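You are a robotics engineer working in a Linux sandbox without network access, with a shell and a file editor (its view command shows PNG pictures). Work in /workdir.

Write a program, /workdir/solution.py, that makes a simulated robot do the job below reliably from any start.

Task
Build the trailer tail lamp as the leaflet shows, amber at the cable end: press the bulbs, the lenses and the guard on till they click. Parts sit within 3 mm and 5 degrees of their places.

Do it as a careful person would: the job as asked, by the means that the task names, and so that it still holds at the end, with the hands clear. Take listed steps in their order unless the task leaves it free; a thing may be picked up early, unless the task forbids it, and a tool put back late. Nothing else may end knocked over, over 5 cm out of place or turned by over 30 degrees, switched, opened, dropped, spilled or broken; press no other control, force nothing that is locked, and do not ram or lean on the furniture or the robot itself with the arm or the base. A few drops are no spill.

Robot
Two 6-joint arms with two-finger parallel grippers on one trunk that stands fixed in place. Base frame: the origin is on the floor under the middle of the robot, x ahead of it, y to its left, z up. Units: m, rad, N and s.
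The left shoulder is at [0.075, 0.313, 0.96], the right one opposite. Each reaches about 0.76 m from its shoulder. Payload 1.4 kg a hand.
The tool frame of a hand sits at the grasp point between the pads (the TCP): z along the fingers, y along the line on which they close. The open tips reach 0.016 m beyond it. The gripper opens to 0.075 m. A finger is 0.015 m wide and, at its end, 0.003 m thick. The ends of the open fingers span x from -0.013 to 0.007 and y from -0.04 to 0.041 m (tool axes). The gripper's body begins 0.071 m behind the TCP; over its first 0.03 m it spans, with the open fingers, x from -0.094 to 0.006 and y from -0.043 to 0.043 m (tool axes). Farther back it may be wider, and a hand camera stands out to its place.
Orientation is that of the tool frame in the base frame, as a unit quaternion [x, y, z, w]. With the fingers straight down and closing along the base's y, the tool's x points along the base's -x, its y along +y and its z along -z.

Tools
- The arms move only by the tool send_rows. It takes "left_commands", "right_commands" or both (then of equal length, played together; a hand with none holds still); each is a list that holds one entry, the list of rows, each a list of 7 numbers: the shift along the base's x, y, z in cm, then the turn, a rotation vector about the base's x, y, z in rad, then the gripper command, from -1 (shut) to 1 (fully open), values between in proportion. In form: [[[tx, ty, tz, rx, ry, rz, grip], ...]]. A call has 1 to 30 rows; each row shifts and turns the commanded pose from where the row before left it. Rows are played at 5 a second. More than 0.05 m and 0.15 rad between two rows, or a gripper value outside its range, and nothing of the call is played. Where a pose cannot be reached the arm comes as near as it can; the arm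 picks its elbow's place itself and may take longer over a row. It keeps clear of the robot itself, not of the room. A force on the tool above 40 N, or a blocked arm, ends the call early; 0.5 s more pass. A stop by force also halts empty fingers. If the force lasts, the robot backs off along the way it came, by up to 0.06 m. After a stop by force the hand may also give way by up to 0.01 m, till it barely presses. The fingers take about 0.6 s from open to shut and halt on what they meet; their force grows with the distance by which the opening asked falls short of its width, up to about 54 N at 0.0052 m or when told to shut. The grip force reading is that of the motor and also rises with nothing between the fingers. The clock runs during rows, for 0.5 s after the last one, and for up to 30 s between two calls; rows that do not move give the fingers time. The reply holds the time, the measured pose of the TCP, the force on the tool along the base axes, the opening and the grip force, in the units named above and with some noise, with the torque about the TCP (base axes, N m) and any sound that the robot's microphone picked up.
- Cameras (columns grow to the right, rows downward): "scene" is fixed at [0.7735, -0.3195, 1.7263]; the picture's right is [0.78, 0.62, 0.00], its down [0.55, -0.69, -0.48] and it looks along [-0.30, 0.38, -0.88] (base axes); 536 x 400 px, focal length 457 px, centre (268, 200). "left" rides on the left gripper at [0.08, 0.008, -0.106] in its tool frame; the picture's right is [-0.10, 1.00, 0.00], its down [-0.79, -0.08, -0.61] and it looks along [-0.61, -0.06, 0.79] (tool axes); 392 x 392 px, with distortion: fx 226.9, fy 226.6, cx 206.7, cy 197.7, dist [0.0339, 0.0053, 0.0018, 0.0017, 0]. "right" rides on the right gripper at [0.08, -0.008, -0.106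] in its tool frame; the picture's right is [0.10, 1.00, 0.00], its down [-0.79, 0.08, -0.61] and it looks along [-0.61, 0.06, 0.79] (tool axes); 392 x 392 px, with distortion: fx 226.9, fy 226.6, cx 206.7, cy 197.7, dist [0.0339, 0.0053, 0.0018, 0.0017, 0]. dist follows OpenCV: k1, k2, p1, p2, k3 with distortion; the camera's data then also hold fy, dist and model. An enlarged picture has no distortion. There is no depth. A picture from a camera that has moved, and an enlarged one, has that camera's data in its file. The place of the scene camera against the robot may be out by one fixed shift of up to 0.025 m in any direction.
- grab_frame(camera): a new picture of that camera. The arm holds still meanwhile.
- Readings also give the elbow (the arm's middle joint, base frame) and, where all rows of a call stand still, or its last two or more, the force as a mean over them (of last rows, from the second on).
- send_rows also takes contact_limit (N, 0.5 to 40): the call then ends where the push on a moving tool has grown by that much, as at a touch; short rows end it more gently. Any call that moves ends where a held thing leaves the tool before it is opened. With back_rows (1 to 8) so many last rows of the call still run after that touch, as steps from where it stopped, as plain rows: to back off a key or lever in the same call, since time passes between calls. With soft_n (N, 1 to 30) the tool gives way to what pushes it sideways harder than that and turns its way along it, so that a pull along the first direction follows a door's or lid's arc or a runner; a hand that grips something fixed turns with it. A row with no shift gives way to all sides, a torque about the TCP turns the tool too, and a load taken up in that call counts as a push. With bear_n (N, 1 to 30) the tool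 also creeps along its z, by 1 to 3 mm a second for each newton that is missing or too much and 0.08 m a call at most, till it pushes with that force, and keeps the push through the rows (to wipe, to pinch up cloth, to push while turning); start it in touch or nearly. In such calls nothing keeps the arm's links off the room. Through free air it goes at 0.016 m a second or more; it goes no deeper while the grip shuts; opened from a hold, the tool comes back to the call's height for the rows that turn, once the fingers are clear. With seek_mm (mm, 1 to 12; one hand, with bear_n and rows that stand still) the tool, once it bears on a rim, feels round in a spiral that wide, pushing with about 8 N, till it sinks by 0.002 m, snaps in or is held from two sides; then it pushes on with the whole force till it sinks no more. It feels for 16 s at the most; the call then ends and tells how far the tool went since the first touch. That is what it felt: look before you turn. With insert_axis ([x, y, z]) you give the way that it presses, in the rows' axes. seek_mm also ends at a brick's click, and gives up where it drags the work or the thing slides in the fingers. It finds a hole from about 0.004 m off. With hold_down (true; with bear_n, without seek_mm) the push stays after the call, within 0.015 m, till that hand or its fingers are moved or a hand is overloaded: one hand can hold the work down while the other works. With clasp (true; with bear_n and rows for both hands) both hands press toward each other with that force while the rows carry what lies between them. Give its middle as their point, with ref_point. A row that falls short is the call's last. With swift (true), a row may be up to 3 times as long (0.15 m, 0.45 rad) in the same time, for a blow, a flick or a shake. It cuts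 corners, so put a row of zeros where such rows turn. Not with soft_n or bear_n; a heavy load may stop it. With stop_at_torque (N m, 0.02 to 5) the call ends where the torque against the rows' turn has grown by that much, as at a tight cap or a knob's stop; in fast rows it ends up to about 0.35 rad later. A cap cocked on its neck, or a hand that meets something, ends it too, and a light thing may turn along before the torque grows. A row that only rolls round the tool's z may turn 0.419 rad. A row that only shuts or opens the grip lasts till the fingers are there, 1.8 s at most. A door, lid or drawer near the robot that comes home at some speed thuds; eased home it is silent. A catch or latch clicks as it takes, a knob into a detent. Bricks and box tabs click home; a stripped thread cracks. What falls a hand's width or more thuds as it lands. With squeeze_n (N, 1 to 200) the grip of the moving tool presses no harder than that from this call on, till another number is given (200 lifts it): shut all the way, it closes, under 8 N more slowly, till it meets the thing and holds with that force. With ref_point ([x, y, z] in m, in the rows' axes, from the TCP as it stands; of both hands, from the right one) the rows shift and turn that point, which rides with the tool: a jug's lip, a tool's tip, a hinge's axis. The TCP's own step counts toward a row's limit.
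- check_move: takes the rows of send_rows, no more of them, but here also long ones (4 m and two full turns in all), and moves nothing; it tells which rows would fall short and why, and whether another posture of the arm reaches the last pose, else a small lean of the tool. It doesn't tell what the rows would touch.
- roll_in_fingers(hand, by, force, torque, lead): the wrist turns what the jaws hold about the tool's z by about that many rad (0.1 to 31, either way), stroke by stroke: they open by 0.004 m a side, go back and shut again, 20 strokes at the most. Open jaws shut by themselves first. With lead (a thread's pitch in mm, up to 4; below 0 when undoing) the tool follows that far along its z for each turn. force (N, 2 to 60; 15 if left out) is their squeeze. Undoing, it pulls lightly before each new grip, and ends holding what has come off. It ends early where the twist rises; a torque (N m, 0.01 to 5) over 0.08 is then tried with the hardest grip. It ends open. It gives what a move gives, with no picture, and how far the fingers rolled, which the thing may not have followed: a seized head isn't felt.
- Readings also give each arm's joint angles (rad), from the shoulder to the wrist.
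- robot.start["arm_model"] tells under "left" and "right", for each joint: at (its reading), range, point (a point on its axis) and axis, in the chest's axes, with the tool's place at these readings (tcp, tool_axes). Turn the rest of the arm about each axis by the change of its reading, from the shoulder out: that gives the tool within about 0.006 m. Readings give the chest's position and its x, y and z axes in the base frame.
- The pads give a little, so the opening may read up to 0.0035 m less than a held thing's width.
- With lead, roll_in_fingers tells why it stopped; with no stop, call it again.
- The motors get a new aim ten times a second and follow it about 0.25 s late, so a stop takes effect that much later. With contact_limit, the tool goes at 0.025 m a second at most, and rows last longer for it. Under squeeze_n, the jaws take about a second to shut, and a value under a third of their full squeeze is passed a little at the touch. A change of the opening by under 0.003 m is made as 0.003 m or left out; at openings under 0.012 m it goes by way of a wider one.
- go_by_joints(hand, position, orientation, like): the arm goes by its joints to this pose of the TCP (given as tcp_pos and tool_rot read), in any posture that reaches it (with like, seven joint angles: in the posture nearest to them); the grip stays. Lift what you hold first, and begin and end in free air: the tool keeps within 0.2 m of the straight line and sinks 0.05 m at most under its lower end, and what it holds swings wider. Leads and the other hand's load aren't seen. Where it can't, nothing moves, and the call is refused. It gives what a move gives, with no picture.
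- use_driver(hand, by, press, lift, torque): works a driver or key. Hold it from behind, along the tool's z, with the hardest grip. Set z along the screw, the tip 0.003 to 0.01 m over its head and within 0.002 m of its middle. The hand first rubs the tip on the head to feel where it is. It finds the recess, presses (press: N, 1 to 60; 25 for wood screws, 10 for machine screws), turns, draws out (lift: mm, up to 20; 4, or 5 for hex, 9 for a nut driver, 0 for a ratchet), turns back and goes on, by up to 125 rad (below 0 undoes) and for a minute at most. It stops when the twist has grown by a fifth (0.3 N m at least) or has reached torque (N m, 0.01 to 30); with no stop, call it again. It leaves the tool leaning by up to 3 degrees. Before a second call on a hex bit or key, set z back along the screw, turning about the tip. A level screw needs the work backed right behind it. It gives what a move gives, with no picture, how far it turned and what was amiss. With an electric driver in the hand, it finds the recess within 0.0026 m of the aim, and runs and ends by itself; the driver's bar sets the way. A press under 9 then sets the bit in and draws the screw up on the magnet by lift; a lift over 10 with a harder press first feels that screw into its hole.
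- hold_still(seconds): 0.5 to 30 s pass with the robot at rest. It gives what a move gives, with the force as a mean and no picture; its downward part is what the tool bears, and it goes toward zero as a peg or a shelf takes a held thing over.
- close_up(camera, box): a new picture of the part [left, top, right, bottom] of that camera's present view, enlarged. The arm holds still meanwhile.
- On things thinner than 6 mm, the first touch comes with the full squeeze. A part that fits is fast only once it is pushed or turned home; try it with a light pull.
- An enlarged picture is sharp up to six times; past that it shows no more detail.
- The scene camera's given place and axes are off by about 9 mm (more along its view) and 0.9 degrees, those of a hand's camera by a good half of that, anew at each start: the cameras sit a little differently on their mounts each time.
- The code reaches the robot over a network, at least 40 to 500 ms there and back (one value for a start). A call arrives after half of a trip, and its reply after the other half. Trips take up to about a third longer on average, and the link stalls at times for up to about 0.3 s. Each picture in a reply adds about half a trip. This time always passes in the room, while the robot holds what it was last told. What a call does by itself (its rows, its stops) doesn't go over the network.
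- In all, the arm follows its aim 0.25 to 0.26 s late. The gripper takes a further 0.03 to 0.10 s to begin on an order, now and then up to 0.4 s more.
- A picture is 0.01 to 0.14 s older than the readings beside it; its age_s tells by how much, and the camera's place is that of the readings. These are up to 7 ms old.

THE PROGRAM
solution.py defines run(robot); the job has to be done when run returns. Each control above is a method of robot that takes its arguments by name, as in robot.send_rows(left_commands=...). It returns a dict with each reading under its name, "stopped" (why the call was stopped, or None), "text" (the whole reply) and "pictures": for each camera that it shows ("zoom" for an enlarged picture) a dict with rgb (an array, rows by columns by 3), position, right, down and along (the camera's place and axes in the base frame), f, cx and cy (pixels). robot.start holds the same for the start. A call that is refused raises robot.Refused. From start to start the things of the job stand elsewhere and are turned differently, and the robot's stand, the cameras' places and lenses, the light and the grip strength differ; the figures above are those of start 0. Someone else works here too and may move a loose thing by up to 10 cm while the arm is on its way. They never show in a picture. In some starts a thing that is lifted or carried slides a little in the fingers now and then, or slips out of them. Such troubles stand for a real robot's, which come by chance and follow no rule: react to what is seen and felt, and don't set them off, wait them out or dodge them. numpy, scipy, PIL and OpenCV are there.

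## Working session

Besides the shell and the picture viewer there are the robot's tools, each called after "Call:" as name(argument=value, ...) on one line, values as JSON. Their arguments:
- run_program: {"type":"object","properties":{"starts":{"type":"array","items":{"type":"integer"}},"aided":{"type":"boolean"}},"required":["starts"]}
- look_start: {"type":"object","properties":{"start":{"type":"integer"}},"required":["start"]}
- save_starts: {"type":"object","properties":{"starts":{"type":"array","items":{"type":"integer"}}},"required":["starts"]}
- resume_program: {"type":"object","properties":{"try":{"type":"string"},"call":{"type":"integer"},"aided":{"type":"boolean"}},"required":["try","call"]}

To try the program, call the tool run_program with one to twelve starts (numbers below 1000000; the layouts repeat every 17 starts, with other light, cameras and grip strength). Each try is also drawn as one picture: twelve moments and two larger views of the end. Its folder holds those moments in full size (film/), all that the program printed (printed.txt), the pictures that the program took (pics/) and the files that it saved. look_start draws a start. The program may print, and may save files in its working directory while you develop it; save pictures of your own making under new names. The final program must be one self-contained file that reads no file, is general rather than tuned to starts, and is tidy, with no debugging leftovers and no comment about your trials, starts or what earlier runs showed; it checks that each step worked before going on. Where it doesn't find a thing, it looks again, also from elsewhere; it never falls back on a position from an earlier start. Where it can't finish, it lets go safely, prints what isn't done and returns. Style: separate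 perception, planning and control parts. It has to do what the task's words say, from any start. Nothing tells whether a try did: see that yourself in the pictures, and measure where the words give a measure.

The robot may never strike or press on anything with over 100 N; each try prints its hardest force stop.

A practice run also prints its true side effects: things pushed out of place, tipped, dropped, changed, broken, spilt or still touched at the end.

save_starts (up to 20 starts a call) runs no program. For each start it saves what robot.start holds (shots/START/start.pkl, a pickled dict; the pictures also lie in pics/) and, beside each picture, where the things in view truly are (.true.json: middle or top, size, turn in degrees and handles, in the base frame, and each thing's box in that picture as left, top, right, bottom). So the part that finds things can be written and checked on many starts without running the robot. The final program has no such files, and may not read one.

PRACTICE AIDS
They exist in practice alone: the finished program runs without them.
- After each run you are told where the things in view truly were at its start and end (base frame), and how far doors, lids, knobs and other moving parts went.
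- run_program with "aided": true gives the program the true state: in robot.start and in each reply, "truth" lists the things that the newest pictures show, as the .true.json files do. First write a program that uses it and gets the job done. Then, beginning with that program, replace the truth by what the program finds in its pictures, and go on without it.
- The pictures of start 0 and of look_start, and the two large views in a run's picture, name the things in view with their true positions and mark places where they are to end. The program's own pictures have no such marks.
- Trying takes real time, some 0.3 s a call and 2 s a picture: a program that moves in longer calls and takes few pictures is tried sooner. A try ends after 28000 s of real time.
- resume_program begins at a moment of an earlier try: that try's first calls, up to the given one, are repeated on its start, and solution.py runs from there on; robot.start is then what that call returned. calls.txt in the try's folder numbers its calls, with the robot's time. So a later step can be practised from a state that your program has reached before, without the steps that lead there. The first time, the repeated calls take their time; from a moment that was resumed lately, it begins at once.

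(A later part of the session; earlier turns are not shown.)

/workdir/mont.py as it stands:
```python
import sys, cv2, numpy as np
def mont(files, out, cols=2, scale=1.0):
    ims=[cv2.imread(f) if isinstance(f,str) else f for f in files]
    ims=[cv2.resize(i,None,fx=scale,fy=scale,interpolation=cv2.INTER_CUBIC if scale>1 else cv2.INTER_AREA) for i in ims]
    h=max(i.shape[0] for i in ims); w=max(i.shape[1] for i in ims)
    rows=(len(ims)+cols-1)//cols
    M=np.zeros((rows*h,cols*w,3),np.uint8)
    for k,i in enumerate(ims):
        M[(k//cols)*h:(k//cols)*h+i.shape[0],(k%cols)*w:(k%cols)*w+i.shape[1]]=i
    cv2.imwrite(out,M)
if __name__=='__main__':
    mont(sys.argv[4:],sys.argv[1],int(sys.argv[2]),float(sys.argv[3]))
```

```bash
cd /workdir; cat src/p3a_camera.py
```

```text
# ======================================================================================================
# Perception, 1: pictures, and fitting the outline of a shape to them
# ======================================================================================================

# From the logarithms of red, green and blue to redness, blueness and (with less weight) brightness.
HUE_AXES = np.float32([[0.5, -0.25, 0.06], [-0.5, -0.25, 0.06], [0, 0.5, 0.06]])
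EDGE_BORDER = 70


def given_pose(picture):
    u, _, v = np.linalg.svd(np.array([picture["right"], picture["down"], picture["along"]], float).T)
    return pose(u @ v, picture["position"])


class View:
    """An undistorted picture, with its camera's pose and the bodies of the hand that stand in it."""

    def __init__(self, picture, arm=None, q=None, blinds=()):
        self.given, self.arm, self.q, self.blinds = given_pose(picture), arm, q, blinds
        self.f = picture["f"]
        self.centre = np.array([picture["cx"], picture["cy"]]) - 0.5
        self.rgb = np.ascontiguousarray(picture["rgb"], np.uint8)
        self.size = np.array(self.rgb.shape[1::-1])
        if picture.get("dist") is not None:
            lens = np.array([[self.f, 0, self.centre[0]], [0, picture["fy"], self.centre[1]], [0, 0, 1]])
            ideal = np.array([[self.f, 0, self.centre[0]], [0, self.f, self.centre[1]], [0, 0, 1]])
            maps = cv2.initUndistortRectifyMap(lens, np.array(picture["dist"], float), None, ideal,
                                               tuple(map(int, self.size)), cv2.CV_32FC1)
            self.rgb = cv2.remap(self.rgb, *maps, cv2.INTER_CUBIC, borderMode=cv2.BORDER_REPLICATE)
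        light = np.log(self.rgb.astype(np.float32) + 20)
        self.maps = {"grey": np.sqrt(self.rgb.astype(np.float32) / 255).mean(2), "colour": light @ HUE_AXES}
        self.edge_maps = {}
        self.locate(self.given if arm is None else arm.camera(q))

    def locate(self, camera):
        self.pose, self.from_world, self.eye = camera, inverse(camera), camera[:3, 3]

    def project(self, points):
        c = apply(self.from_world, points)
        return self.f * c[..., :2] / np.maximum(c[..., 2:], 1e-3) + self.centre

    def rays(self, pixels):
        flat = (np.asarray(pixels, float) - self.centre) / self.f
        return unit(np.concatenate([flat, np.ones_like(flat[..., :1])], -1)) @ self.pose[:3, :3].T

    def at_height(self, pixels, z):
        rays = self.rays(pixels)
        return self.eye + rays * (z - self.eye[2]) / np.minimum(rays[..., 2:], -1e-3)

    def scale(self, point):
        """Pixels per metre at a point."""
        return self.f / max(apply(self.from_world, point)[2], 0.02)

    def shows(self, points, solids=(), border=3):
        pixels, local = self.project(points), apply(self.from_world, points)
        seen = ((pixels > border) & (pixels < self.size - 1 - border)).all(1) & (local[:, 2] > 0.02)
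        for solid in self.blinds:
            seen[seen] = ~solid.hides(local[seen], np.zeros(3))
        for solid in solids:
            seen[seen] = ~solid.hides(points[seen], self.eye)
        return seen

    def sample(self, name, pixels):
        pixels = pixels.astype(np.float32)
        return cv2.remap(self.maps[name], pixels[..., 0], pixels[..., 1], cv2.INTER_LINEAR,
                         borderMode=cv2.BORDER_REPLICATE)

    def edges(self, name, shrink, contrast):
        """A shrunk map's slopes, and its edges as the cosine and sine of twice their direction; all saturate."""
        if (name, shrink, contrast) not in self.edge_maps:
            image = cv2.resize(self.maps[name], None, fx=shrink, fy=shrink, interpolation=cv2.INTER_AREA)
            gy, gx = np.gradient(np.atleast_3d(cv2.GaussianBlur(image, (0, 0), 0.8)) / contrast, axis=(0, 1))
            energy = (gx * gx + gy * gy).sum(2) + 0.25
            maps = (np.tanh(gx[..., 0] / 3), np.tanh(gy[..., 0] / 3),
                    (gx * gx - gy * gy).sum(2) / energy, 2 * (gx * gy).sum(2) / energy)
            self.edge_maps[name, shrink, contrast] = [np.pad(m, EDGE_BORDER) for m in maps]
        return self.edge_maps[name, shrink, contrast]


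# An outline is an array with one row per point: its place, its tangent, and the way to its brighter side
# (zero if either side may be the brighter).

def ring(radius, z, count, outward=0, x=0.0):
    a = np.arange(count) * 2 * np.pi / count
    out = np.c_[np.cos(a), np.sin(a), np.zeros(count)]
    return np.c_[out * radius + (x, 0, z), np.cross(UP, out), out * outward]


def line(a, b, count, bright=(0, 0, 0)):
    a, b = np.array(a, float), np.array(b, float)
    t = 0.05 + 0.9 * (np.arange(count)[:, None] + 0.5) / count
    return np.c_[a + t * (b - a), np.tile(unit(b - a), (count, 1)), np.tile(bright, (count, 1))]


def oblong(xs, ys, z, counts, outward=0):
    return np.concatenate(
        [line((xs[0], y, z), (xs[1], y, z), counts[0], (0, s * outward, 0)) for y, s in zip(ys, (-1, 1))]
        + [line((x, ys[0], z), (x, ys[1], z), counts[1], (s * outward, 0, 0)) for x, s in zip(xs, (-1, 1))])


def silhouette(profile, eye, step):
    """The outline, as seen from the eye, of a convex body of revolution given by (radius, height) pairs."""
    points = np.concatenate([ring(r, z, 48)[:, :3] for r, z in profile])
    along = unit(points.mean(0) - eye)
    right = unit(np.cross(along, np.eye(3)[np.abs(along).argmin()]))
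    local = (points - eye) @ np.array([right, np.cross(along, right), along]).T
    flat = local[:, :2] / local[:, 2:] * local[:, 2].mean()
    corners = ConvexHull(flat).vertices
    corners = np.r_[corners, corners[0]]
    way = np.r_[0, np.cumsum(np.linalg.norm(np.diff(flat[corners], axis=0), axis=1))]
    marks = np.arange(step / 2, way[-1], step)
    here, ahead = (np.array([np.interp(s, way, column) for column in points[corners].T]).T for s in (marks, marks + 1e-4))
    return np.c_[here, unit(ahead - here), 0 * here]


def facing(outline, eye, least=0.0):
    """The points of a ring that lie on the eye's side of its axis."""
    out = unit(outline[:, :3] * (1, 1, 0))
    return outline[(unit(eye - outline[:, :3]) * out).sum(1) > least]


def unhidden(outline, solids, eye):
    for solid in solids:
        outline = outline[~solid.hides(outline[:, :3], eye)]
    return outline


def find_edges(view, name, pixels, normals, signs, reach):
    """For each pixel, the offset along its normal of the best edge within reach, and that edge's slope."""
    step = max(0.5, reach / 16)
    s = np.arange(-reach - 4 * step, reach + 4.01 * step, step)
    along = pixels[:, None] + s[None, :, None] * normals[:, None]
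    across = max(1.5, 2 * step) * normals[:, None, ::-1] * (1, -1)
    profile = sum(view.sample(name, along + k * across) for k in (-1, 0, 1)) / 3
    slope = ndimage.gaussian_filter1d(profile, 1.4, axis=1, order=1) / step
    if slope.ndim == 3:
        slope = np.linalg.norm(slope, axis=2)
    else:
        slope = np.where(signs[:, None] == 0, np.abs(slope), slope * signs[:, None])
    inner = slope[:, 1:-1]
    merit = np.maximum(inner, 0) ** 0.7 * np.exp(-0.5 * (s[1:-1] / (0.6 * reach + 0.5)) ** 2)
    merit[(inner < slope[:, :-2]) | (inner <= slope[:, 2:])] = 0
    rows, best = np.arange(len(pixels)), merit.argmax(1) + 1
    a, b, c = slope[rows, best - 1], slope[rows, best], slope[rows, best + 1]
    offset = s[best] + step * np.clip(0.5 * (a - c) / np.minimum(a - 2 * b + c, -1e-9), -1, 1)
    return offset, np.where(merit.max(1) > 0, b * 2 * step, 0)


def outline_in(view, outline, m, solids):
    """The visible points of an outline at pose m: their rows, pixels, normals and bright sides."""
    outline = outline[view.shows(apply(m, outline[:, :3]), solids)]
    pixels = view.project(apply(m, outline[:, :3]))
    tangents = unit(view.project(apply(m, outline[:, :3] + 1e-4 * outline[:, 3:6])) - pixels)
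    normals = tangents[:, ::-1] * (-1, 1)
    bright = view.project(apply(m, outline[:, :3] + 1e-4 * outline[:, 6:9])) - pixels
    return outline, pixels, normals, np.sign(np.round((bright * normals).sum(1), 9))


@dataclass
class Fit:
    pose: np.ndarray
    covariance: np.ndarray
    support: float      # the share of the visible outline that lies on edges of the picture
    count: int          # the number of such points


def fit_outline(views, shape, start, spread, reaches, solids=(), prior=None):
    """Moves a shape from start till its outline lies on the pictures' edges.

    spread: how far the pose may be from prior, as three shifts and three turns in the shape's own axes.
    reaches: how far to look for edges in each round, in metres at the shape.
    """
    m, prior, stiffness = start, start if prior is None else prior, np.diag(1 / np.square(spread))
    information, support, count = stiffness, 0.0, 0
    for reach in reaches:
        matches = []
        for view in views:
            for name, outline in shape.outlines(apply(inverse(m), view.eye)):
                rows, pixels, normals, signs = outline_in(view, outline, m, solids)
                if len(rows):
                    width = max(1.5, reach * view.scale(apply(m, rows[:, :3].mean(0))))
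                    offsets, slopes = find_edges(view, name, pixels, normals, signs, width)
                    matches.append((view, rows[:, :3], pixels + offsets[:, None] * normals, normals, signs,
                                    np.clip(slopes / shape.contrast, 0, 1), width))
        if not matches:
            return Fit(m, np.linalg.inv(stiffness), 0.0, 0)
        for _ in range(4):
            information, pull = stiffness.copy(), stiffness @ untwist(inverse(prior) @ m)
            good = []
            for view, points, targets, normals, signs, weights, width in matches:
                error, jacobian = edge_errors(view, m, points, targets, normals)
                error -= 0.25 * signs   # bright areas bloom a little
                noise = max(0.35, 0.2 * width)
                weight = weights ** 2 / (1 + (error / noise) ** 2) / noise ** 2 / 4
                information += jacobian.T @ (jacobian * weight[:, None])
                pull += jacobian.T @ (weight * error)
                good.append((np.abs(error) < max(0.8, 0.35 * width)) & (weights > 0.4))
            m = m @ twist(-np.linalg.solve(information, pull))
        support, count = np.concatenate(good).mean(), int(np.concatenate(good).sum())
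    return Fit(m, np.linalg.inv(information), support, count)


def edge_errors(view, m, points, targets, normals):
    """The distances in pixels of a shape's points from their edges, and how they change with its pose."""
    local = view.from_world @ m
    c = apply(local, points)
    flat = c[:, :2] / c[:, 2:]
    error = ((view.f * flat + view.centre - targets) * normals).sum(1)
    gradient = (view.f / c[:, 2:] * np.c_[normals, -(flat * normals).sum(1)]) @ local[:3, :3]
    return error, np.c_[gradient, np.cross(points, gradient)]


def slide_outline(view, shape, m, reach, solids=()):
    """Slides a shape's outline across the picture by up to reach (m); gives the best pose and its merit."""
    name, outline = shape.outlines(apply(inverse(m), view.eye))[0]
    rows, pixels, normals, signs = outline_in(view, outline, m, solids)
    if len(rows) < 12:
        return m, 0.0
    centre = apply(m, rows[:, :3].mean(0))
    shrink = min(1.0, 0.7 ** round(np.log(800 / view.scale(centre)) / np.log(0.7)))
    span = min(int(reach * view.scale(centre) * shrink) + 1, EDGE_BORDER - 1)
    slope_x, slope_y, cosine, sine = view.edges(name, shrink, shape.contrast)
    merit = 0
    for (u, v), (nx, ny), sign in zip(np.round((pixels + 0.5) * shrink - 0.5).astype(int) + EDGE_BORDER, normals, signs):
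        window = np.s_[v - span:v + span + 1, u - span:u + span + 1]
        if sign:
            merit = merit + sign * (nx * slope_x[window] + ny * slope_y[window])
        else:
            merit = merit + (nx * nx - ny * ny) * cosine[window] + 2 * nx * ny * sine[window]
    shift = (np.array(np.unravel_index(merit.argmax(), merit.shape))[::-1] - span) / shrink
    turn = turn_between(centre - view.eye, view.rays(view.project(centre) + shift))
    return pose(at=view.eye) @ pose(turn) @ pose(at=-view.eye) @ m, merit.max() / len(rows)


def match_plan(view, plan, centre, radius, yaws):
    """Where the picture, laid flat at the plan's height, looks most like the plan: (merit, pose) for each yaw."""
    half = int(radius / plan.step) + plan.image.shape[1] // 2
    lens = np.array([[view.f, 0, view.centre[0]], [0, view.f, view.centre[1]], [0, 0, 1]])
    grid = np.array([[plan.step, 0, -half * plan.step], [0, plan.step, -half * plan.step], [0, 0, plan.height], [0, 0, 1]])
    blurred = cv2.GaussianBlur(view.maps["colour"], (0, 0), max(0.5, 0.7 * plan.step * view.scale((*centre[:2], BENCH_Z))))
    grain = np.random.default_rng(0).normal(0, 0.01, (2 * half, 2 * half, 3)).astype(np.float32)
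    found = []
    for yaw in yaws:
        frame = on_bench(*centre[:2], yaw)
        flat = cv2.warpPerspective(blurred, lens @ (view.from_world @ frame)[:3] @ grid, (2 * half, 2 * half),
                                   flags=cv2.WARP_INVERSE_MAP | cv2.INTER_LINEAR, borderMode=cv2.BORDER_REPLICATE)
        _, merit, _, corner = cv2.minMaxLoc(cv2.matchTemplate(flat + grain, plan.image, cv2.TM_CCOEFF_NORMED))
        middle = (np.array(corner) + np.array(plan.image.shape[1::-1]) // 2 - half) * plan.step
        found.append((merit, frame @ pose(at=(*middle, 0))))
    return sorted(found, key=lambda match: -match[0])
```

```bash
cd /workdir; cat src/p3b_shapes.py src/p3c_parts.py
```

```text
# ======================================================================================================
# Perception, 2: the shapes of the parts and of the hand
# ======================================================================================================

# Colours, as their differences in redness, blueness and brightness from the bench.
METAL, PAPER, BLACK = (-0.1, 0.17, 0.0), (-0.08, 0.13, 0.05), (-0.1, 0.17, -0.25)


class Plan:
    """A coarse picture of a shape from above, painted from boxes: (x range, y range, colour)."""

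    def __init__(self, half_size, height, step, boxes):
        self.height, self.step = height, step
        xs, ys = (np.arange(-round(half / step), round(half / step) + 1) * step for half in half_size)
        self.image = np.zeros((len(ys), len(xs), 3), np.float32)
        for box_x, box_y, colour in boxes:
            cover_x, cover_y = (np.clip(np.minimum(v - low, high - v) / step + 0.5, 0, 1)
                                for v, (low, high) in ((xs, box_x), (ys, box_y)))
            self.image += np.outer(cover_y, cover_x)[..., None] * (colour - self.image)
        self.image = cv2.GaussianBlur(self.image, (0, 0), 1.0)


class Housing:
    """Its origin is on the bench under the plate's middle; x runs away from the cable."""
    WELLS = (-0.102, -0.034, 0.034, 0.102)
    FLOOR, SOCKET_TOP, RIM = 0.020, 0.032, 0.034
    contrast = 0.03
    solids = ([Solid.box((-0.16, 0.16), (-0.047, 0.047), (0, 0.0195)),
               Solid.box((-0.2, -0.16), (-0.008, 0.008), (0, 0.018))]
              + [Solid.turned([(0.0322, 0), (0.0322, 0.0335)], x) for x in WELLS]
              + [Solid.box((s * 0.1384, s * 0.1536), (-0.027, 0.027), (0, 0.0315)) for s in (-1, 1)])
    plan = Plan((0.19, 0.065), 0.024, 0.004,
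                [((-0.16, 0.16), (-0.047, 0.047), BLACK)]
                + [((x - 0.022, x + 0.022), (-0.043, -0.034), PAPER) for x in WELLS]
                + [((x - 0.009, x + 0.009), (-0.009, 0.009), METAL) for x in WELLS])

    def outlines(self, eye):
        labels = [oblong((x - 0.022, x + 0.022), (-0.043, -0.034), 0.0201, (10, 4), -1) for x in self.WELLS]
        slots = [oblong((x - 0.0076, x + 0.0076), (-0.0268, 0.0268), 0.032, (2, 8), -1) for x in (-0.146, 0.146)]
        plate = oblong((-0.16, 0.16), (-0.047, 0.047), 0.016, (40, 10), 1)
        towards = unit(eye - plate[:, :3])
        side_on = (towards * plate[:, 6:9]).sum(1)
        plate[side_on > 0, 2] = 0.003
        plate = plate[(side_on > -0.9 * towards[:, 2]) & (side_on < 0)]
        top = oblong((-0.156, 0.156), (-0.043, 0.043), self.FLOOR, (30, 8), 1)
        towards = unit(eye - top[:, :3])
        top = top[(towards * top[:, 6:9]).sum(1) < -1.1 * towards[:, 2]]
        low = unhidden(np.concatenate(labels + slots + [plate, top]), self.solids[2:], eye)
        sockets = [np.r_[ring(0.011, self.SOCKET_TOP, 24, -1, x), ring(0.0078, 0.0313, 16, 1, x)] for x in self.WELLS]
        rims = np.concatenate([np.r_[ring(0.0322, self.RIM, 32, -1, x), ring(0.0287, self.RIM, 32, 1, x)]
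                               for x in self.WELLS])
        return [("grey", np.concatenate([low, rims] + sockets))]


class Block:
    """The cork block for the bulbs. Its origin is on the bench under its middle; x runs along it."""
    HOLES = (-0.084, -0.028, 0.028, 0.084)
    HOLE_FLOOR, TOP = 0.005, 0.018
    contrast = 0.02
    solids = [Solid.box((-0.106, 0.106), (-0.022, 0.022), (0, TOP)),
              Solid.box((-0.126, 0.126), (-0.011, 0.011), (0, 0.003)),
              Solid.box((-0.121, 0.121), (-0.005, 0.005), (0, 0.006))]
    plan = Plan((0.145, 0.04), TOP, 0.002,
                [((-0.126, 0.126), (-0.011, 0.011), METAL), ((-0.106, 0.106), (-0.022, 0.022), (0.04, 0, -0.04))]
                + [((x - 0.007, x + 0.007), (-0.007, 0.007), (0.02, 0.02, -0.2)) for x in HOLES])

    def outlines(self, eye):
        tabs = unhidden(oblong((-0.126, 0.126), (-0.011, 0.011), 0.002, (56, 5)), self.solids[:1], eye)
        return [("colour", np.concatenate([oblong((-0.106, 0.106), (-0.022, 0.022), self.TOP, (24, 6)),
                                           tabs[np.abs(tabs[:, 0]) > 0.106]]
                                          + [ring(0.0076, self.TOP, 16, 0, x) for x in self.HOLES]))]


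class Leaflet:
    """Its origin is the middle of its face's lower edge; y runs to its back."""
    FACE = [(-0.21, 0, 0.002), (0.21, 0, 0.002), (0.21, 0.153, 0.265), (-0.21, 0.153, 0.265)]
    contrast = 0.03
    solids = [Solid(FACE + [(-0.21, 0.193, 0), (0.21, 0.193, 0)])]
    plan = Plan((0.25, 0.035), 0.0, 0.004, [((-0.21, 0.21), (0, 0.035), PAPER)])

    def outlines(self, eye):
        return [("colour", np.concatenate([line(self.FACE[k - 1], self.FACE[k], n) for k, n in enumerate((20, 40, 20))]))]


def hand_solids(width, margin=0.0):
    """The gripper's body and its fingers, in the tool frame."""
    body = Solid.box((-0.098, 0.007 + margin), (-0.047, 0.047), (-0.105, -0.064))
    sections = [(0.016 + margin, -0.009, 0.003), (-0.02, -0.037, 0.01), (-0.044, -0.06, 0.02), (-0.054, -0.096, 0.029),
                (-0.07, -0.096, 0.029)]
    return [body] + [Solid([(x, side * (width / 2 + y), z) for z, back, thick in pair
                            for x in (back - margin, 0.006 + margin) for y in (-margin, thick + margin)])
                     for side in (-1, 1) for pair in zip(sections, sections[1:])]


class Reflector:
    """Its origin is in the middle of its foot."""
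    RADIUS, HEIGHT = 0.023, 0.022
    contrast = 0.02
    solids = [Solid.turned([(RADIUS, 0), (RADIUS, HEIGHT)])]

    def outlines(self, eye):
        hole = ring(0.0114, 0.001, 24)
        through = hole[:, :3] + (eye - hole[:, :3]) * self.HEIGHT / max(eye[2], 0.03)
        return [("colour", np.r_[ring(self.RADIUS, self.HEIGHT, 48), ring(0.0211, self.HEIGHT, 48),
                                 facing(ring(self.RADIUS, 0, 32), eye), hole[np.hypot(*through.T[:2]) < 0.02]])]


class Lens:
    """Its origin is in the middle of its foot."""
    RADIUS, HEIGHT = 0.028, 0.046
    PROFILE = [(0.028, 0), (0.028, 0.0296), (0.0269, 0.0344), (0.0238, 0.0402), (0.0179, 0.046)]
    contrast = 0.02
    solids = [Solid.turned(PROFILE)]

    def outlines(self, eye):
        return [("colour", np.r_[silhouette(self.PROFILE, eye, 0.002), ring(*self.PROFILE[-1], 32)])]


class Bulb:
    """Its origin is in the middle of its globe; z runs from the cap to the crown."""
    RADIUS, FOOT, NECK = 0.012, -0.028, -0.0108
    CAP = [(0.0035, FOOT), (0.00725, -0.0249), (0.00725, NECK)]
    GLOBE = [(0.00725, NECK), (0.0114, -0.0032), (0.012, 0.001), (0.0112, 0.0063), (0.008, 0.0103), (0.004, 0.012)]
    contrast = 0.02
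    solids = [Solid.turned(CAP), Solid.turned(GLOBE)]

    def outlines(self, eye):
        globe, cap = silhouette(self.GLOBE, eye, 0.001), silhouette(self.CAP, eye, 0.0008)
        cap = np.r_[cap[cap[:, 2] < self.NECK - 0.001], facing(ring(*self.CAP[-1], 32), eye, 0.3)]
        return [("colour", np.r_[unhidden(globe[globe[:, 2] > self.NECK + 0.001], self.solids[:1], eye),
                                 unhidden(cap, self.solids[1:], eye)])]


class Guard:
    """Its origin is on the bench under its middle; x runs along it."""
    HEIGHT, END = 0.062, 0.146
    contrast = 0.02
    solids = ([Solid.box((x - 0.0025, x + 0.0025), (-0.022, 0.022), (0, 0.062)) for x in (-0.146, 0.146)]
              + [Solid.box((-0.146, 0.146), (s * 0.019, s * 0.022), (0.052, 0.062)) for s in (-1, 1)]
              + [Solid.box((x - 0.003, x + 0.003), (-0.019, 0.019), (0.052, 0.062)) for x in (-0.068, 0, 0.068)])
    plan = Plan((0.16, 0.036), HEIGHT, 0.002,
                [((-0.146, 0.146), (y - 0.0015, y + 0.0015), METAL) for y in (-0.0205, 0.0205)]
                + [((x - 0.003, x + 0.003), (-0.022, 0.022), METAL) for x in (-0.146, -0.068, 0, 0.068, 0.146)])

    def outlines(self, eye):
        top = self.HEIGHT - 0.0003
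        edges = [line((-0.143, y, top), (0.143, y, top), 36) for y in (-0.022, -0.019, 0.019, 0.022)]
        edges += [line((x + dx, -0.019, top), (x + dx, 0.019, top), 8) for x in (-0.068, 0, 0.068) for dx in (-0.003, 0.003)]
        for x in (-self.END, self.END):
            near = x + 0.0025 * np.sign(eye[0] - x)
            edges += [line((x + dx, -0.022, top), (x + dx, 0.022, top), 8) for dx in (-0.0025, 0.0025)]
            edges += [line((near, y, 0), (near, y, 0.052), 6) for y in (-0.022, 0.022)]
            edges.append(line((near, -0.022, 0), (near, 0.022, 0), 6))
        return [("colour", unhidden(np.concatenate(edges), self.solids, eye))]
```

```bash
cd /workdir; cat src/p5a_arm.py dev/lib.py dev/xp.py
```

```text
# ======================================================================================================
# Control, 1: one arm
# ======================================================================================================

FULL_OPENING = 0.075


class Setback(Exception):
    """A step did not work; it may be tried again."""


class Arm:
    """Moves one arm to true poses, closing the loop on its readings, and takes its pictures."""

    def __init__(self, robot, side):
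        self.robot, self.side = robot, side
        self.play, self.q, self.grip, self.sounds = np.zeros(6), None, 1.0, ""
        self.read(robot.start)
        self.command = forward(side, self.q)
        self.model = ArmModel(side, inverse(self.command) @ given_pose(robot.start["pictures"][side]))

    def read(self, reply):
        """Takes in a reply's readings; the joint angles are refined by the finer reading of the TCP."""
        azimuth, shoulder, _, elbow, pitch, yaw, roll = reply[self.side + "_joint angles"]
        mirror = -1 if self.side == "left" else 1
        q = np.array([mirror * azimuth, shoulder, elbow, pitch, -mirror * (np.pi / 2 - yaw), mirror * roll])
        points, axes, tcp = skeleton(self.side, q)
        jacobian = np.r_[np.cross(axes, tcp[:3, 3] - points).T / 0.0001, axes.T / 0.0008, np.eye(6) / 0.0007]
        turn = Rotation.from_quat(reply[self.side + "_tool_rot"]).as_matrix() @ tcp[:3, :3].T
        error = np.r_[(reply[self.side + "_tcp_pos"] - tcp[:3, 3]) / 0.0001, rot_log(turn) / 0.0008, np.zeros(6)]
        q += np.linalg.lstsq(jacobian, error, rcond=None)[0]
        if self.q is not None:
            self.take_up_play(q - self.q)
        self.q = q
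        self.width = reply[self.side + "_width"]
        self.force = np.array(reply.get(self.side + "_mean force", reply[self.side + "_contact_force"]))
        self.sounds += " ".join(row for row in reply["text"].splitlines() if "click" in row or "thud" in row)

    def take_up_play(self, change):
        self.play = np.clip(self.play - change, -BACKLASH, BACKLASH)

    @property
    def tcp(self):
        return self.model.tcp(self.q + self.play)

    def send(self, poses, **options):
        """Plays commanded poses (in the frame of the readings), one row each. False if it was stopped."""
        rows, last = [], self.command
        for m in poses:
            shift, turn = m[:3, 3] - last[:3, 3], rot_log(m[:3, :3] @ last[:3, :3].T)
            parts = int(max(np.linalg.norm(shift) / 0.045, np.linalg.norm(turn) / 0.14)) + 1
            for k in range(parts):
                row = [float(v) for v in (*shift * 100 / parts, *turn / parts, self.grip)]
                rows.append((row, blend(last, m, (k + 1) / parts)))
            last = m
        for first in range(0, len(rows), 30):
            batch = rows[first:first + 30]
            reply = self.robot.send_rows(**{self.side + "_commands": [[row for row, _ in batch]]}, **options)
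            self.read(reply)
            if reply["stopped"] or "out of reach" in reply["text"]:
                self.command = forward(self.side, self.q)
                return False
            self.command = batch[-1][1]
        return True

    def follow(self, waypoints, speed=1.0):
        """Goes through joint waypoints, easing in and out."""
        corners = np.array([self.q, *waypoints])
        lengths = np.r_[0, np.cumsum(np.abs(np.diff(corners, axis=0) * (1.6, 1.4, 1.2, 1, 1, 0.8)).max(1) + 1e-6)]
        count = int(lengths[-1] / (0.1 * speed)) + 2
        t = np.arange(1, count + 1) / count
        marks = lengths[-1] * (0.5 * t + 0.25 * (1 - np.cos(np.pi * t)))
        path = np.array([np.interp(marks, lengths, joint) for joint in corners.T]).T
        if not self.send([forward(self.side, q) for q in path]):
            raise Setback(f"the {self.side} arm was stopped on its way")

    def jaws(self, width, squeeze=200):
        self.grip = float(np.clip(2 * width / FULL_OPENING - 1, -1, 1))
        self.send([self.command], squeeze_n=squeeze)

    def view(self, centre=None, radius=None):
        """A picture from the hand's camera; an enlarged one if a centre and a radius (m) are given."""
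        blinds = [s.placed(inverse(self.model.mount)) for s in hand_solids(self.width, 0.002)]
        if centre is None:
            picture = self.robot.grab_frame(camera=self.side)["pictures"][self.side]
        else:
            whole = View(self.robot.start["pictures"][self.side], self.model, self.q + self.play)
            box = zoom_box(whole, centre, radius)
            picture = self.robot.close_up(camera=self.side, box=box)["pictures"]["zoom"]
        q = self.q
        return View(picture, self.model, q + self.play, blinds)


def zoom_box(whole, centre, radius):
    """The part of a whole picture that holds a ball about centre."""
    half = np.clip(radius * whole.scale(centre), whole.size[1] / 12, whole.size[1] / 2) * whole.size / whole.size[1]
    middle = np.clip(whole.project(centre), half, whole.size - half)
    return [int(round(v)) for v in (*middle - half, *middle + half)]

import glob,pickle,sys,os,time
for _f in sorted(glob.glob('/workdir/src/p*.py')): exec(compile(open(_f).read(),_f,'exec'))
np.set_printoptions(precision=4,suppress=True,linewidth=170)
def thing(truth,name): return [t for t in truth if name in t['name']]
def true_housing(truth):
    h=thing(truth,'housing')[0];return on_bench(*h['centre'][:2],np.radians(h['yaw']))@pose(at=[.02,0,0])
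def draw(view,shape,m,k=2,col=(0,255,0),im=None,solids=()):
    if im is None: im=cv2.resize((255*(view.rgb[...,::-1]/255.)**.8).astype(np.uint8),None,fx=k,fy=k,interpolation=cv2.INTER_CUBIC)
    if shape is not None:
      for name,o in shape.outlines(apply(inverse(m),view.eye)):
        for u in outline_in(view,o,m,solids)[1]: cv2.circle(im,tuple(np.round(((u+.5)*k-.5)*16).astype(int)),14,col,-1,cv2.LINE_AA,4)
    return im
sys.path.insert(0,'/workdir')
from mont import mont
def load(run): return pickle.load(open(f'/workdir/runs/{run}/log.pkl','rb'))
def view_of(e):
    if e['cam']=='scene': return View(e['pic'])
    M=ArmModel(e['cam'],e['mount']);M.adopt(e['x'])
    return View(e['pic'],M,e['q'],[s.placed(inverse(M.mount)) for s in hand_solids(e['width'],.002)])
def nearest(truth,name,p): return min(thing(truth,name),key=lambda t:np.linalg.norm(np.array(t['centre'])-p))
def lying(c,az,tilt=np.radians(79)):
    "globe centre pose for a bulb with middle c whose cap points to az"
    R=rot_z(az)@rot_y(-tilt);return pose(R,np.array(c)+R[:,2]*.008)
def top_view(v,m,xs,ys,z,k=2000,gam=.7):
    X,Y=np.meshgrid(np.arange(*xs,1/k),np.arange(*ys,1/k));px=v.project(apply(m,np.stack([X,Y,z+0*X],-1))).astype(np.float32)
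    im=cv2.remap(v.rgb[...,::-1].copy(),px[...,0],px[...,1],cv2.INTER_CUBIC);im=(255*(im/255.)**gam).astype(np.uint8)
    for x in np.arange(np.ceil(xs[0]*50),xs[1]*50)/50:
        for y in np.arange(np.ceil(ys[0]*50),ys[1]*50)/50: cv2.circle(im,(int((x-xs[0])*k),int((y-ys[0])*k)),1,(0,255,0) if abs(x)>1e-6 and abs(y)>1e-6 else (0,0,255),-1)
    return im
from lib import *
class Spy:
    """wraps robot: keeps truth, last picture and text"""
    def __init__(s,r): s.r=r;s.start=r.start;s.Refused=r.Refused;s.truth=r.start.get('truth');s.n=0;s.last=None
    def __getattr__(s,name):
        f=getattr(s.r,name)
        def call(**kw):
            r=f(**kw);s.n+=1
            if 'truth' in r: s.truth=r['truth']
            if r.get('pictures'): s.pic=list(r['pictures'].values())[0]
            s.last=r
            odd=[l[:200] for l in r['text'].splitlines() if not l.startswith(('left_','right_','chest','time_s','truth','right joints allow','left joints allow')) and l.strip()]
            if odd and name not in('grab_frame','close_up'): print('      TEXT',s.n,odd[:5],[k for k in r if not k.startswith(('left_','right_','chest')) and k not in('time_s','text','stopped','pictures','truth')])
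            return r
        return call
def mm(v): return np.round(np.asarray(v)*1000,1)
class Lab:
    def __init__(s,robot):
        s.r=Spy(robot);s.arms={k:Arm(s.r,k) for k in SIDES};s.log=[];s.H=true_housing(s.r.truth);s.lag={k:np.zeros(6) for k in SIDES};s.t0=list(s.r.truth)
        s.scene=View(robot.start['pictures']['scene'])
    def snap(s,a,tag,c=None,rad=None):
        v=a.view(c,rad);s.log.append(dict(cam=a.side,tag=tag,pic=s.r.pic,q=v.q,width=a.width,x=a.model.x.copy(),mount=a.model.given_mount,truth=s.r.truth,H=s.H,call=s.r.n));return v
    def peek(s,tag,c,rad=.07):
        s.r.close_up(camera='scene',box=zoom_box(s.scene,np.array(c),rad));s.log.append(dict(cam='scene',tag=tag,pic=s.r.pic,truth=s.r.truth,call=s.r.n))
    def save(s): pickle.dump(s.log,open('log.pkl','wb'))
    def near(s,name,p):
        L=thing(s.r.truth,name)
        return min(L,key=lambda t:np.linalg.norm(np.array(t['centre'])-p)) if L else None
    def out(s,a,p): return heading(np.array(p)-ARM_FOOT[a.side])
    def go(s,a,m,speed=1.):
        q=a.model.joints(m);assert joint_room(q)>0,(q,m);a.follow([q],speed)
    def line(s,a,m,step=.01,**kw):
        t=a.tcp;n=int(np.linalg.norm(t[:3,3]-m[:3,3])/step)+1
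        return a.send([forward(a.side,a.model.joints(blend(t,m,(k+1)/n))+s.lag[a.side]) for k in range(n)],**kw)
    def arrive(s,a,m,rise=.018,tol=.0005,tries=6,way=UP,relax=0):
        q0=a.model.joints(m);o=[]
        for it in range(tries):
            B=forward(a.side,q0+s.lag[a.side]);a.send([shifted(B,way*h) for h in (rise,*np.linspace(rise,0,6))])
            e=a.tcp[:3,3]-m[:3,3];o.append(str(mm(e)))
            if np.hypot(*e[:2])<tol and abs(e[2])<3*tol: break
            s.lag[a.side]=s.lag[a.side]-(a.q+a.play-q0)*(1 if it==0 else .6)
        print('   arrive',*o)
        if relax: a.send([shifted(a.command,UP*relax)]);print('   relaxed',mm(a.tcp[:3,3]-m[:3,3]))
    def sight(s,a,tag='cal',first=False):
        v=s.snap(a,tag);S=Housing();H=s.H
        m=max((slide_outline(v,S,H@pose(rot_z(y)),.03) for y in ((0,.04,-.04,.08,-.08) if len(a.model.sightings)<2 else (0,))),key=lambda x:x[1])[0]
        F=fit_outline([v],S,m,[.02]*3+[.08]*3,(.004,.003,.002,.001,.001));tcp=a.tcp[:3,3]
        print('   sight %.2f %d'%(F.support,F.count),mm(apply(F.pose@inverse(H),tcp)-tcp),end='')
        if F.support>.5: a.model.learn(v.q,H,v.from_world@F.pose,F.covariance)
    def calibrate(s,a,n=10):
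        rng=np.random.default_rng(0);k=0
        s.go(a,shifted(a.tcp,UP*max(0,.97-a.tcp[2,3])))
        while k<n:
            P=apply(s.H,[rng.uniform(-.1,.1),0,.03]);R=hand_rot(s.out(a,P)+rng.uniform(-1.3,1.3),rng.uniform(-.3,.7))
            cam=pose(R)@a.model.mount;d=rng.uniform(.2,.26);ray=cam[:3,:3]@unit(np.array([0,-.3,1]))
            m=pose(R,P-ray*d-cam[:3,3]);q=a.model.joints(m)
            if joint_room(q)<.1 or m[2,3]<.86 or (m@a.model.mount)[2,3]<.87 or (m@a.model.mount)[0,3]<.2 or m[0,3]>.52: continue
            a.follow([q]);s.sight(a);k+=1
        print('\n',mm(a.model.x))
    def show(s,a,note):
        r=s.r.last;print(note,'tcp',mm(a.tcp[:3,3]),'w',mm(a.width),'F',a.force,'g',r.get(a.side+'_grip_force'),'stop',r.get('stopped'))
    def words(s): print('      TEXT',[l for l in s.r.last['text'].splitlines() if not l.startswith(('left_','right_','chest','time_s','truth'))][:6])
```

View /workdir/start0/pics/000_scene.png

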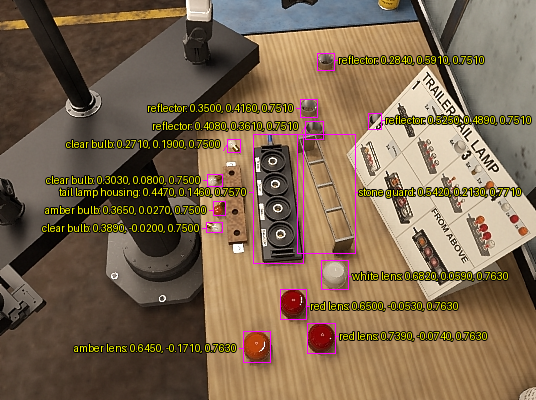

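```bash
cd /workdir; cat solution.py; cat dev/layouts.py dev/show.py mont.py; python3 dev/layouts.py; ls runs runs/010*
```

```text
import sys;sys.path.insert(0,'/workdir/dev')
from xp import *
def up(L,a,z=.9): L.go(a,shifted(a.tcp,UP*max(0,z-a.tcp[2,3])))
def touch(L,a,m,n):
    up(L,a,.95);L.go(a,shifted(m,UP*.05));L.line(a,m)
    for k in range(n):
        a.send([shifted(a.command,-UP*.004)])
        if a.force[2]>9: break
    print('     touch tcp z',mm(a.tcp[2,3]-.74),'cam z',mm((a.tcp@a.model.mount)[2,3]-.74),a.force,'up in tool',a.tcp[2,:3])
    L.line(a,shifted(m,UP*.05))
def run(robot):
  L=Lab(robot);a=L.arms['right'];b=L.arms['left']
  try:
    H=L.H;b.follow([np.array([1.2,0,1.6,1.3,0,0])]);L.calibrate(a)
    a.follow([np.array([-1.2,0,1.6,1.3,0,0])]);L.peek('H',H[:3,3],.2);L.peek('plate',[.1,.3,.88],.2);L.peek('plate',[.1,0,.88],.5);L.calibrate(b,8)
    for az,tilt,w in ((0,0,.075),(np.pi/2,0,.075),(np.pi/2,0,0),(-np.pi/2,0,.075),(np.pi/2,.9,.075)):
        b.follow([np.array([0,0,1.6,1.3,0,0])]);a.jaws(w)
        L.go(a,pose(hand_rot(az,tilt),[.36,-.22,.88 if tilt==0 else .95]));C=apply(a.tcp,[-.02,0,-.09])
        R=hand_rot(-np.pi/2,.75);cam=pose(R)@b.model.mount;L.go(b,pose(R,C+[0,.38,.03]-cam[:3,3]))
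        L.snap(b,'hand',C,.15);L.log[-1]['other']=a.tcp;L.log[-1]['ow']=a.width
    b.follow([np.array([1.2,0,1.6,1.3,0,0])]);a.jaws(.04)
    for tilt,p in((1.05,[.30,-.60,.79]),(1.25,[.30,-.62,.81]),(-.6,[.3,-.45,.80]),(-.85,[.3,-.45,.83])):
        try: touch(L,a,pose(hand_rot(-1.57,tilt),p),18)
        except AssertionError as e: print('ik',tilt,e.args[0][0])
  finally: L.save()
import json,glob,numpy as np
def layout(s):
    T={}
    for f in glob.glob(f'/workdir/shots/{s}/pics/*.true.json'):
        d=json.load(open(f))
        for t in (d if isinstance(d,list) else d['things']): T[(t['name'],tuple(t['centre']))]=t
    return list(T.values())
if __name__=='__main__':
  for s in range(17):
    L=layout(s);o=[]
    for n,k in (('housing','H'),('guard','G'),('reflector','R'),('bulb','B'),('lens','L')):
        o.append(k+' '+' '.join('%d,%d'%(round(t['centre'][0]*100),round(t['centre'][1]*100))+(('/%d'%t['yaw'] if t['tilt']>20 or k!='B' else '/up') if k in'HGB' else '') for t in L if n in t['name']))
    print(s,' | '.join(o))
import sys,pickle,cv2;sys.path.insert(0,'/workdir');sys.path.insert(0,'/workdir/dev')
from mont import mont
def load(run): return pickle.load(open(f'/workdir/runs/{run}/log.pkl','rb'))
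def bgr(e): return cv2.cvtColor(e['pic']['rgb'],cv2.COLOR_RGB2BGR)
if __name__=='__main__':
    L=load(sys.argv[1]);tags=sys.argv[2].split(',')
    ims=[]
    for i,e in enumerate(L):
        if e['tag'] in tags or str(i) in tags:
            im=bgr(e).copy();cv2.putText(im,str(i),(4,16),0,.6,(0,255,0),2);ims.append(im)
    mont(ims,'/workdir/v/a.png',int(sys.argv[3]),float(sys.argv[4]))
import sys, cv2, numpy as np
def mont(files, out, cols=2, scale=1.0):
    ims=[cv2.imread(f) if isinstance(f,str) else f for f in files]
    ims=[cv2.resize(i,None,fx=scale,fy=scale,interpolation=cv2.INTER_CUBIC if scale>1 else cv2.INTER_AREA) for i in ims]
    h=max(i.shape[0] for i in ims); w=max(i.shape[1] for i in ims)
    rows=(len(ims)+cols-1)//cols
    M=np.zeros((rows*h,cols*w,3),np.uint8)
    for k,i in enumerate(ims):
        M[(k//cols)*h:(k//cols)*h+i.shape[0],(k%cols)*w:(k%cols)*w+i.shape[1]]=i
    cv2.imwrite(out,M)
if __name__=='__main__':
    mont(sys.argv[4:],sys.argv[1],int(sys.argv[2]),float(sys.argv[3]))
0 H 45,15/-47 | G 54,21/143 | R 52,49 28,59 41,36 35,42 | B 36,3/163 27,19/-65 39,-2/-113 30,8/131 | L 64,-17 74,-7 65,-5 68,6
1 H 38,-26/-90 | G 50,-30/94 | R 61,-3 50,18 38,2 55,4 | B 22,-31/55 29,-16/-170 25,-44/-70 20,-22/89 | L 27,-53 39,-64 40,-54 53,-52
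2 H 46,3/-39 | G 55,10/-45 | R 50,25 27,23 40,34 20,41 | B 35,-14/-71 24,-3/-76 51,-18/163 40,-3/37 | L 66,-34 79,-14 64,-14 70,5
3 H 44,-33/-89 | G 54,-39/-88 | R 42,-6 64,-26 64,-5 59,-14 | B 28,-33/-18 30,-13/143 34,-52/-44 26,-26/89 | L 31,-58 62,-70 47,-60 61,-60
4 H 38,-28/-84 | G 52,-19/-80 | R 50,16 37,-6 47,4 56,8 | B 20,-31/155 24,-7/108 24,-43/-65 21,-26/114 | L 32,-56 49,-56 52,-40 62,-47
5 H 43,-26/-90 | G 58,-21/-112 | R 46,12 48,-1 57,6 30,-7 | B 36,-33/-26 36,-19/-16 32,-46/-63 26,-24/-143 | L 37,-63 51,-50 40,-51 63,-53
6 H 45,-28/-90 | G 58,-28/105 | R 54,6 38,11 46,8 29,-2 | B 32,-31/up 35,-24/-152 31,-46/174 32,-25/up | L 35,-61 57,-68 46,-62 59,-51
7 H 38,-26/-90 | G 52,-32/80 | R 19,-33 48,0 64,-3 58,-10 | B 26,-31/up 30,-21/-115 30,-41/-149 26,-25/up | L 28,-54 59,-64 49,-61 60,-52
8 H 38,24/-90 | G 49,27/90 | R 19,29 46,51 57,39 45,60 | B 26,19/up 30,31/-66 31,12/-8 26,25/up | L 44,-14 63,-18 48,5 60,-9
9 H 45,9/-94 | G 57,10/-82 | R 32,25 60,32 46,40 52,32 | B 26,1/-110 25,16/-169 33,-13/-126 26,-5/-132 | L 43,-27 57,-37 45,-18 61,-12
10 H 39,-24/-89 | G 50,-29/-87 | R 59,-30 28,-12 44,-1 56,4 | B 30,-30/-30 31,-19/135 32,-46/135 26,-25/up | L 38,-61 39,-71 48,-53 65,-48
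11 H 39,-29/-85 | G 55,-32/-104 | R 34,-6 52,10 34,5 55,-10 | B 22,-33/62 26,-20/up 27,-47/154 21,-28/-130 | L 32,-67 47,-65 26,-58 42,-56
12 H 39,9/-49 | G 49,14/-42 | R 28,50 41,34 61,16 34,40 | B 33,-3/up 19,15/-108 43,-12/-73 26,9/33 | L 65,-29 77,-20 51,-16 57,-7
13 H 50,-16/-92 | G 62,-12/-95 | R 69,8 51,22 52,7 61,16 | B 32,-21/-107 40,-3/100 41,-34/91 36,-15/up | L 39,-53 51,-56 49,-42 69,-44
14 H 46,10/-49 | G 56,18/-44 | R 44,45 31,29 40,36 23,34 | B 36,-7/122 22,13/-168 44,-7/up 28,-1/-113 | L 61,-17 74,-18 63,-8 72,3
15 H 41,7/144 | G 54,12/-48 | R 42,30 21,28 27,47 30,34 | B 35,-14/-101 18,7/146 56,-12/170 26,-5/-113 | L 64,-15 69,-25 53,-19 71,-10
16 H 39,7/-48 | G 49,12/-50 | R 20,9 49,25 21,35 27,29 | B 30,-8/-117 25,2/117 50,-14/-138 27,-4/-95 | L 64,-25 74,-21 59,-9 69,-4
runs:
002_start0
003_start0
004_start0
004_start1
004_start9
005_start9
006_start9
007_start1
008_start1
009_start9
010_start9

runs/010_start9:
calls.txt
film
film.png
log.pkl
pics
printed.txt
solution.py
```

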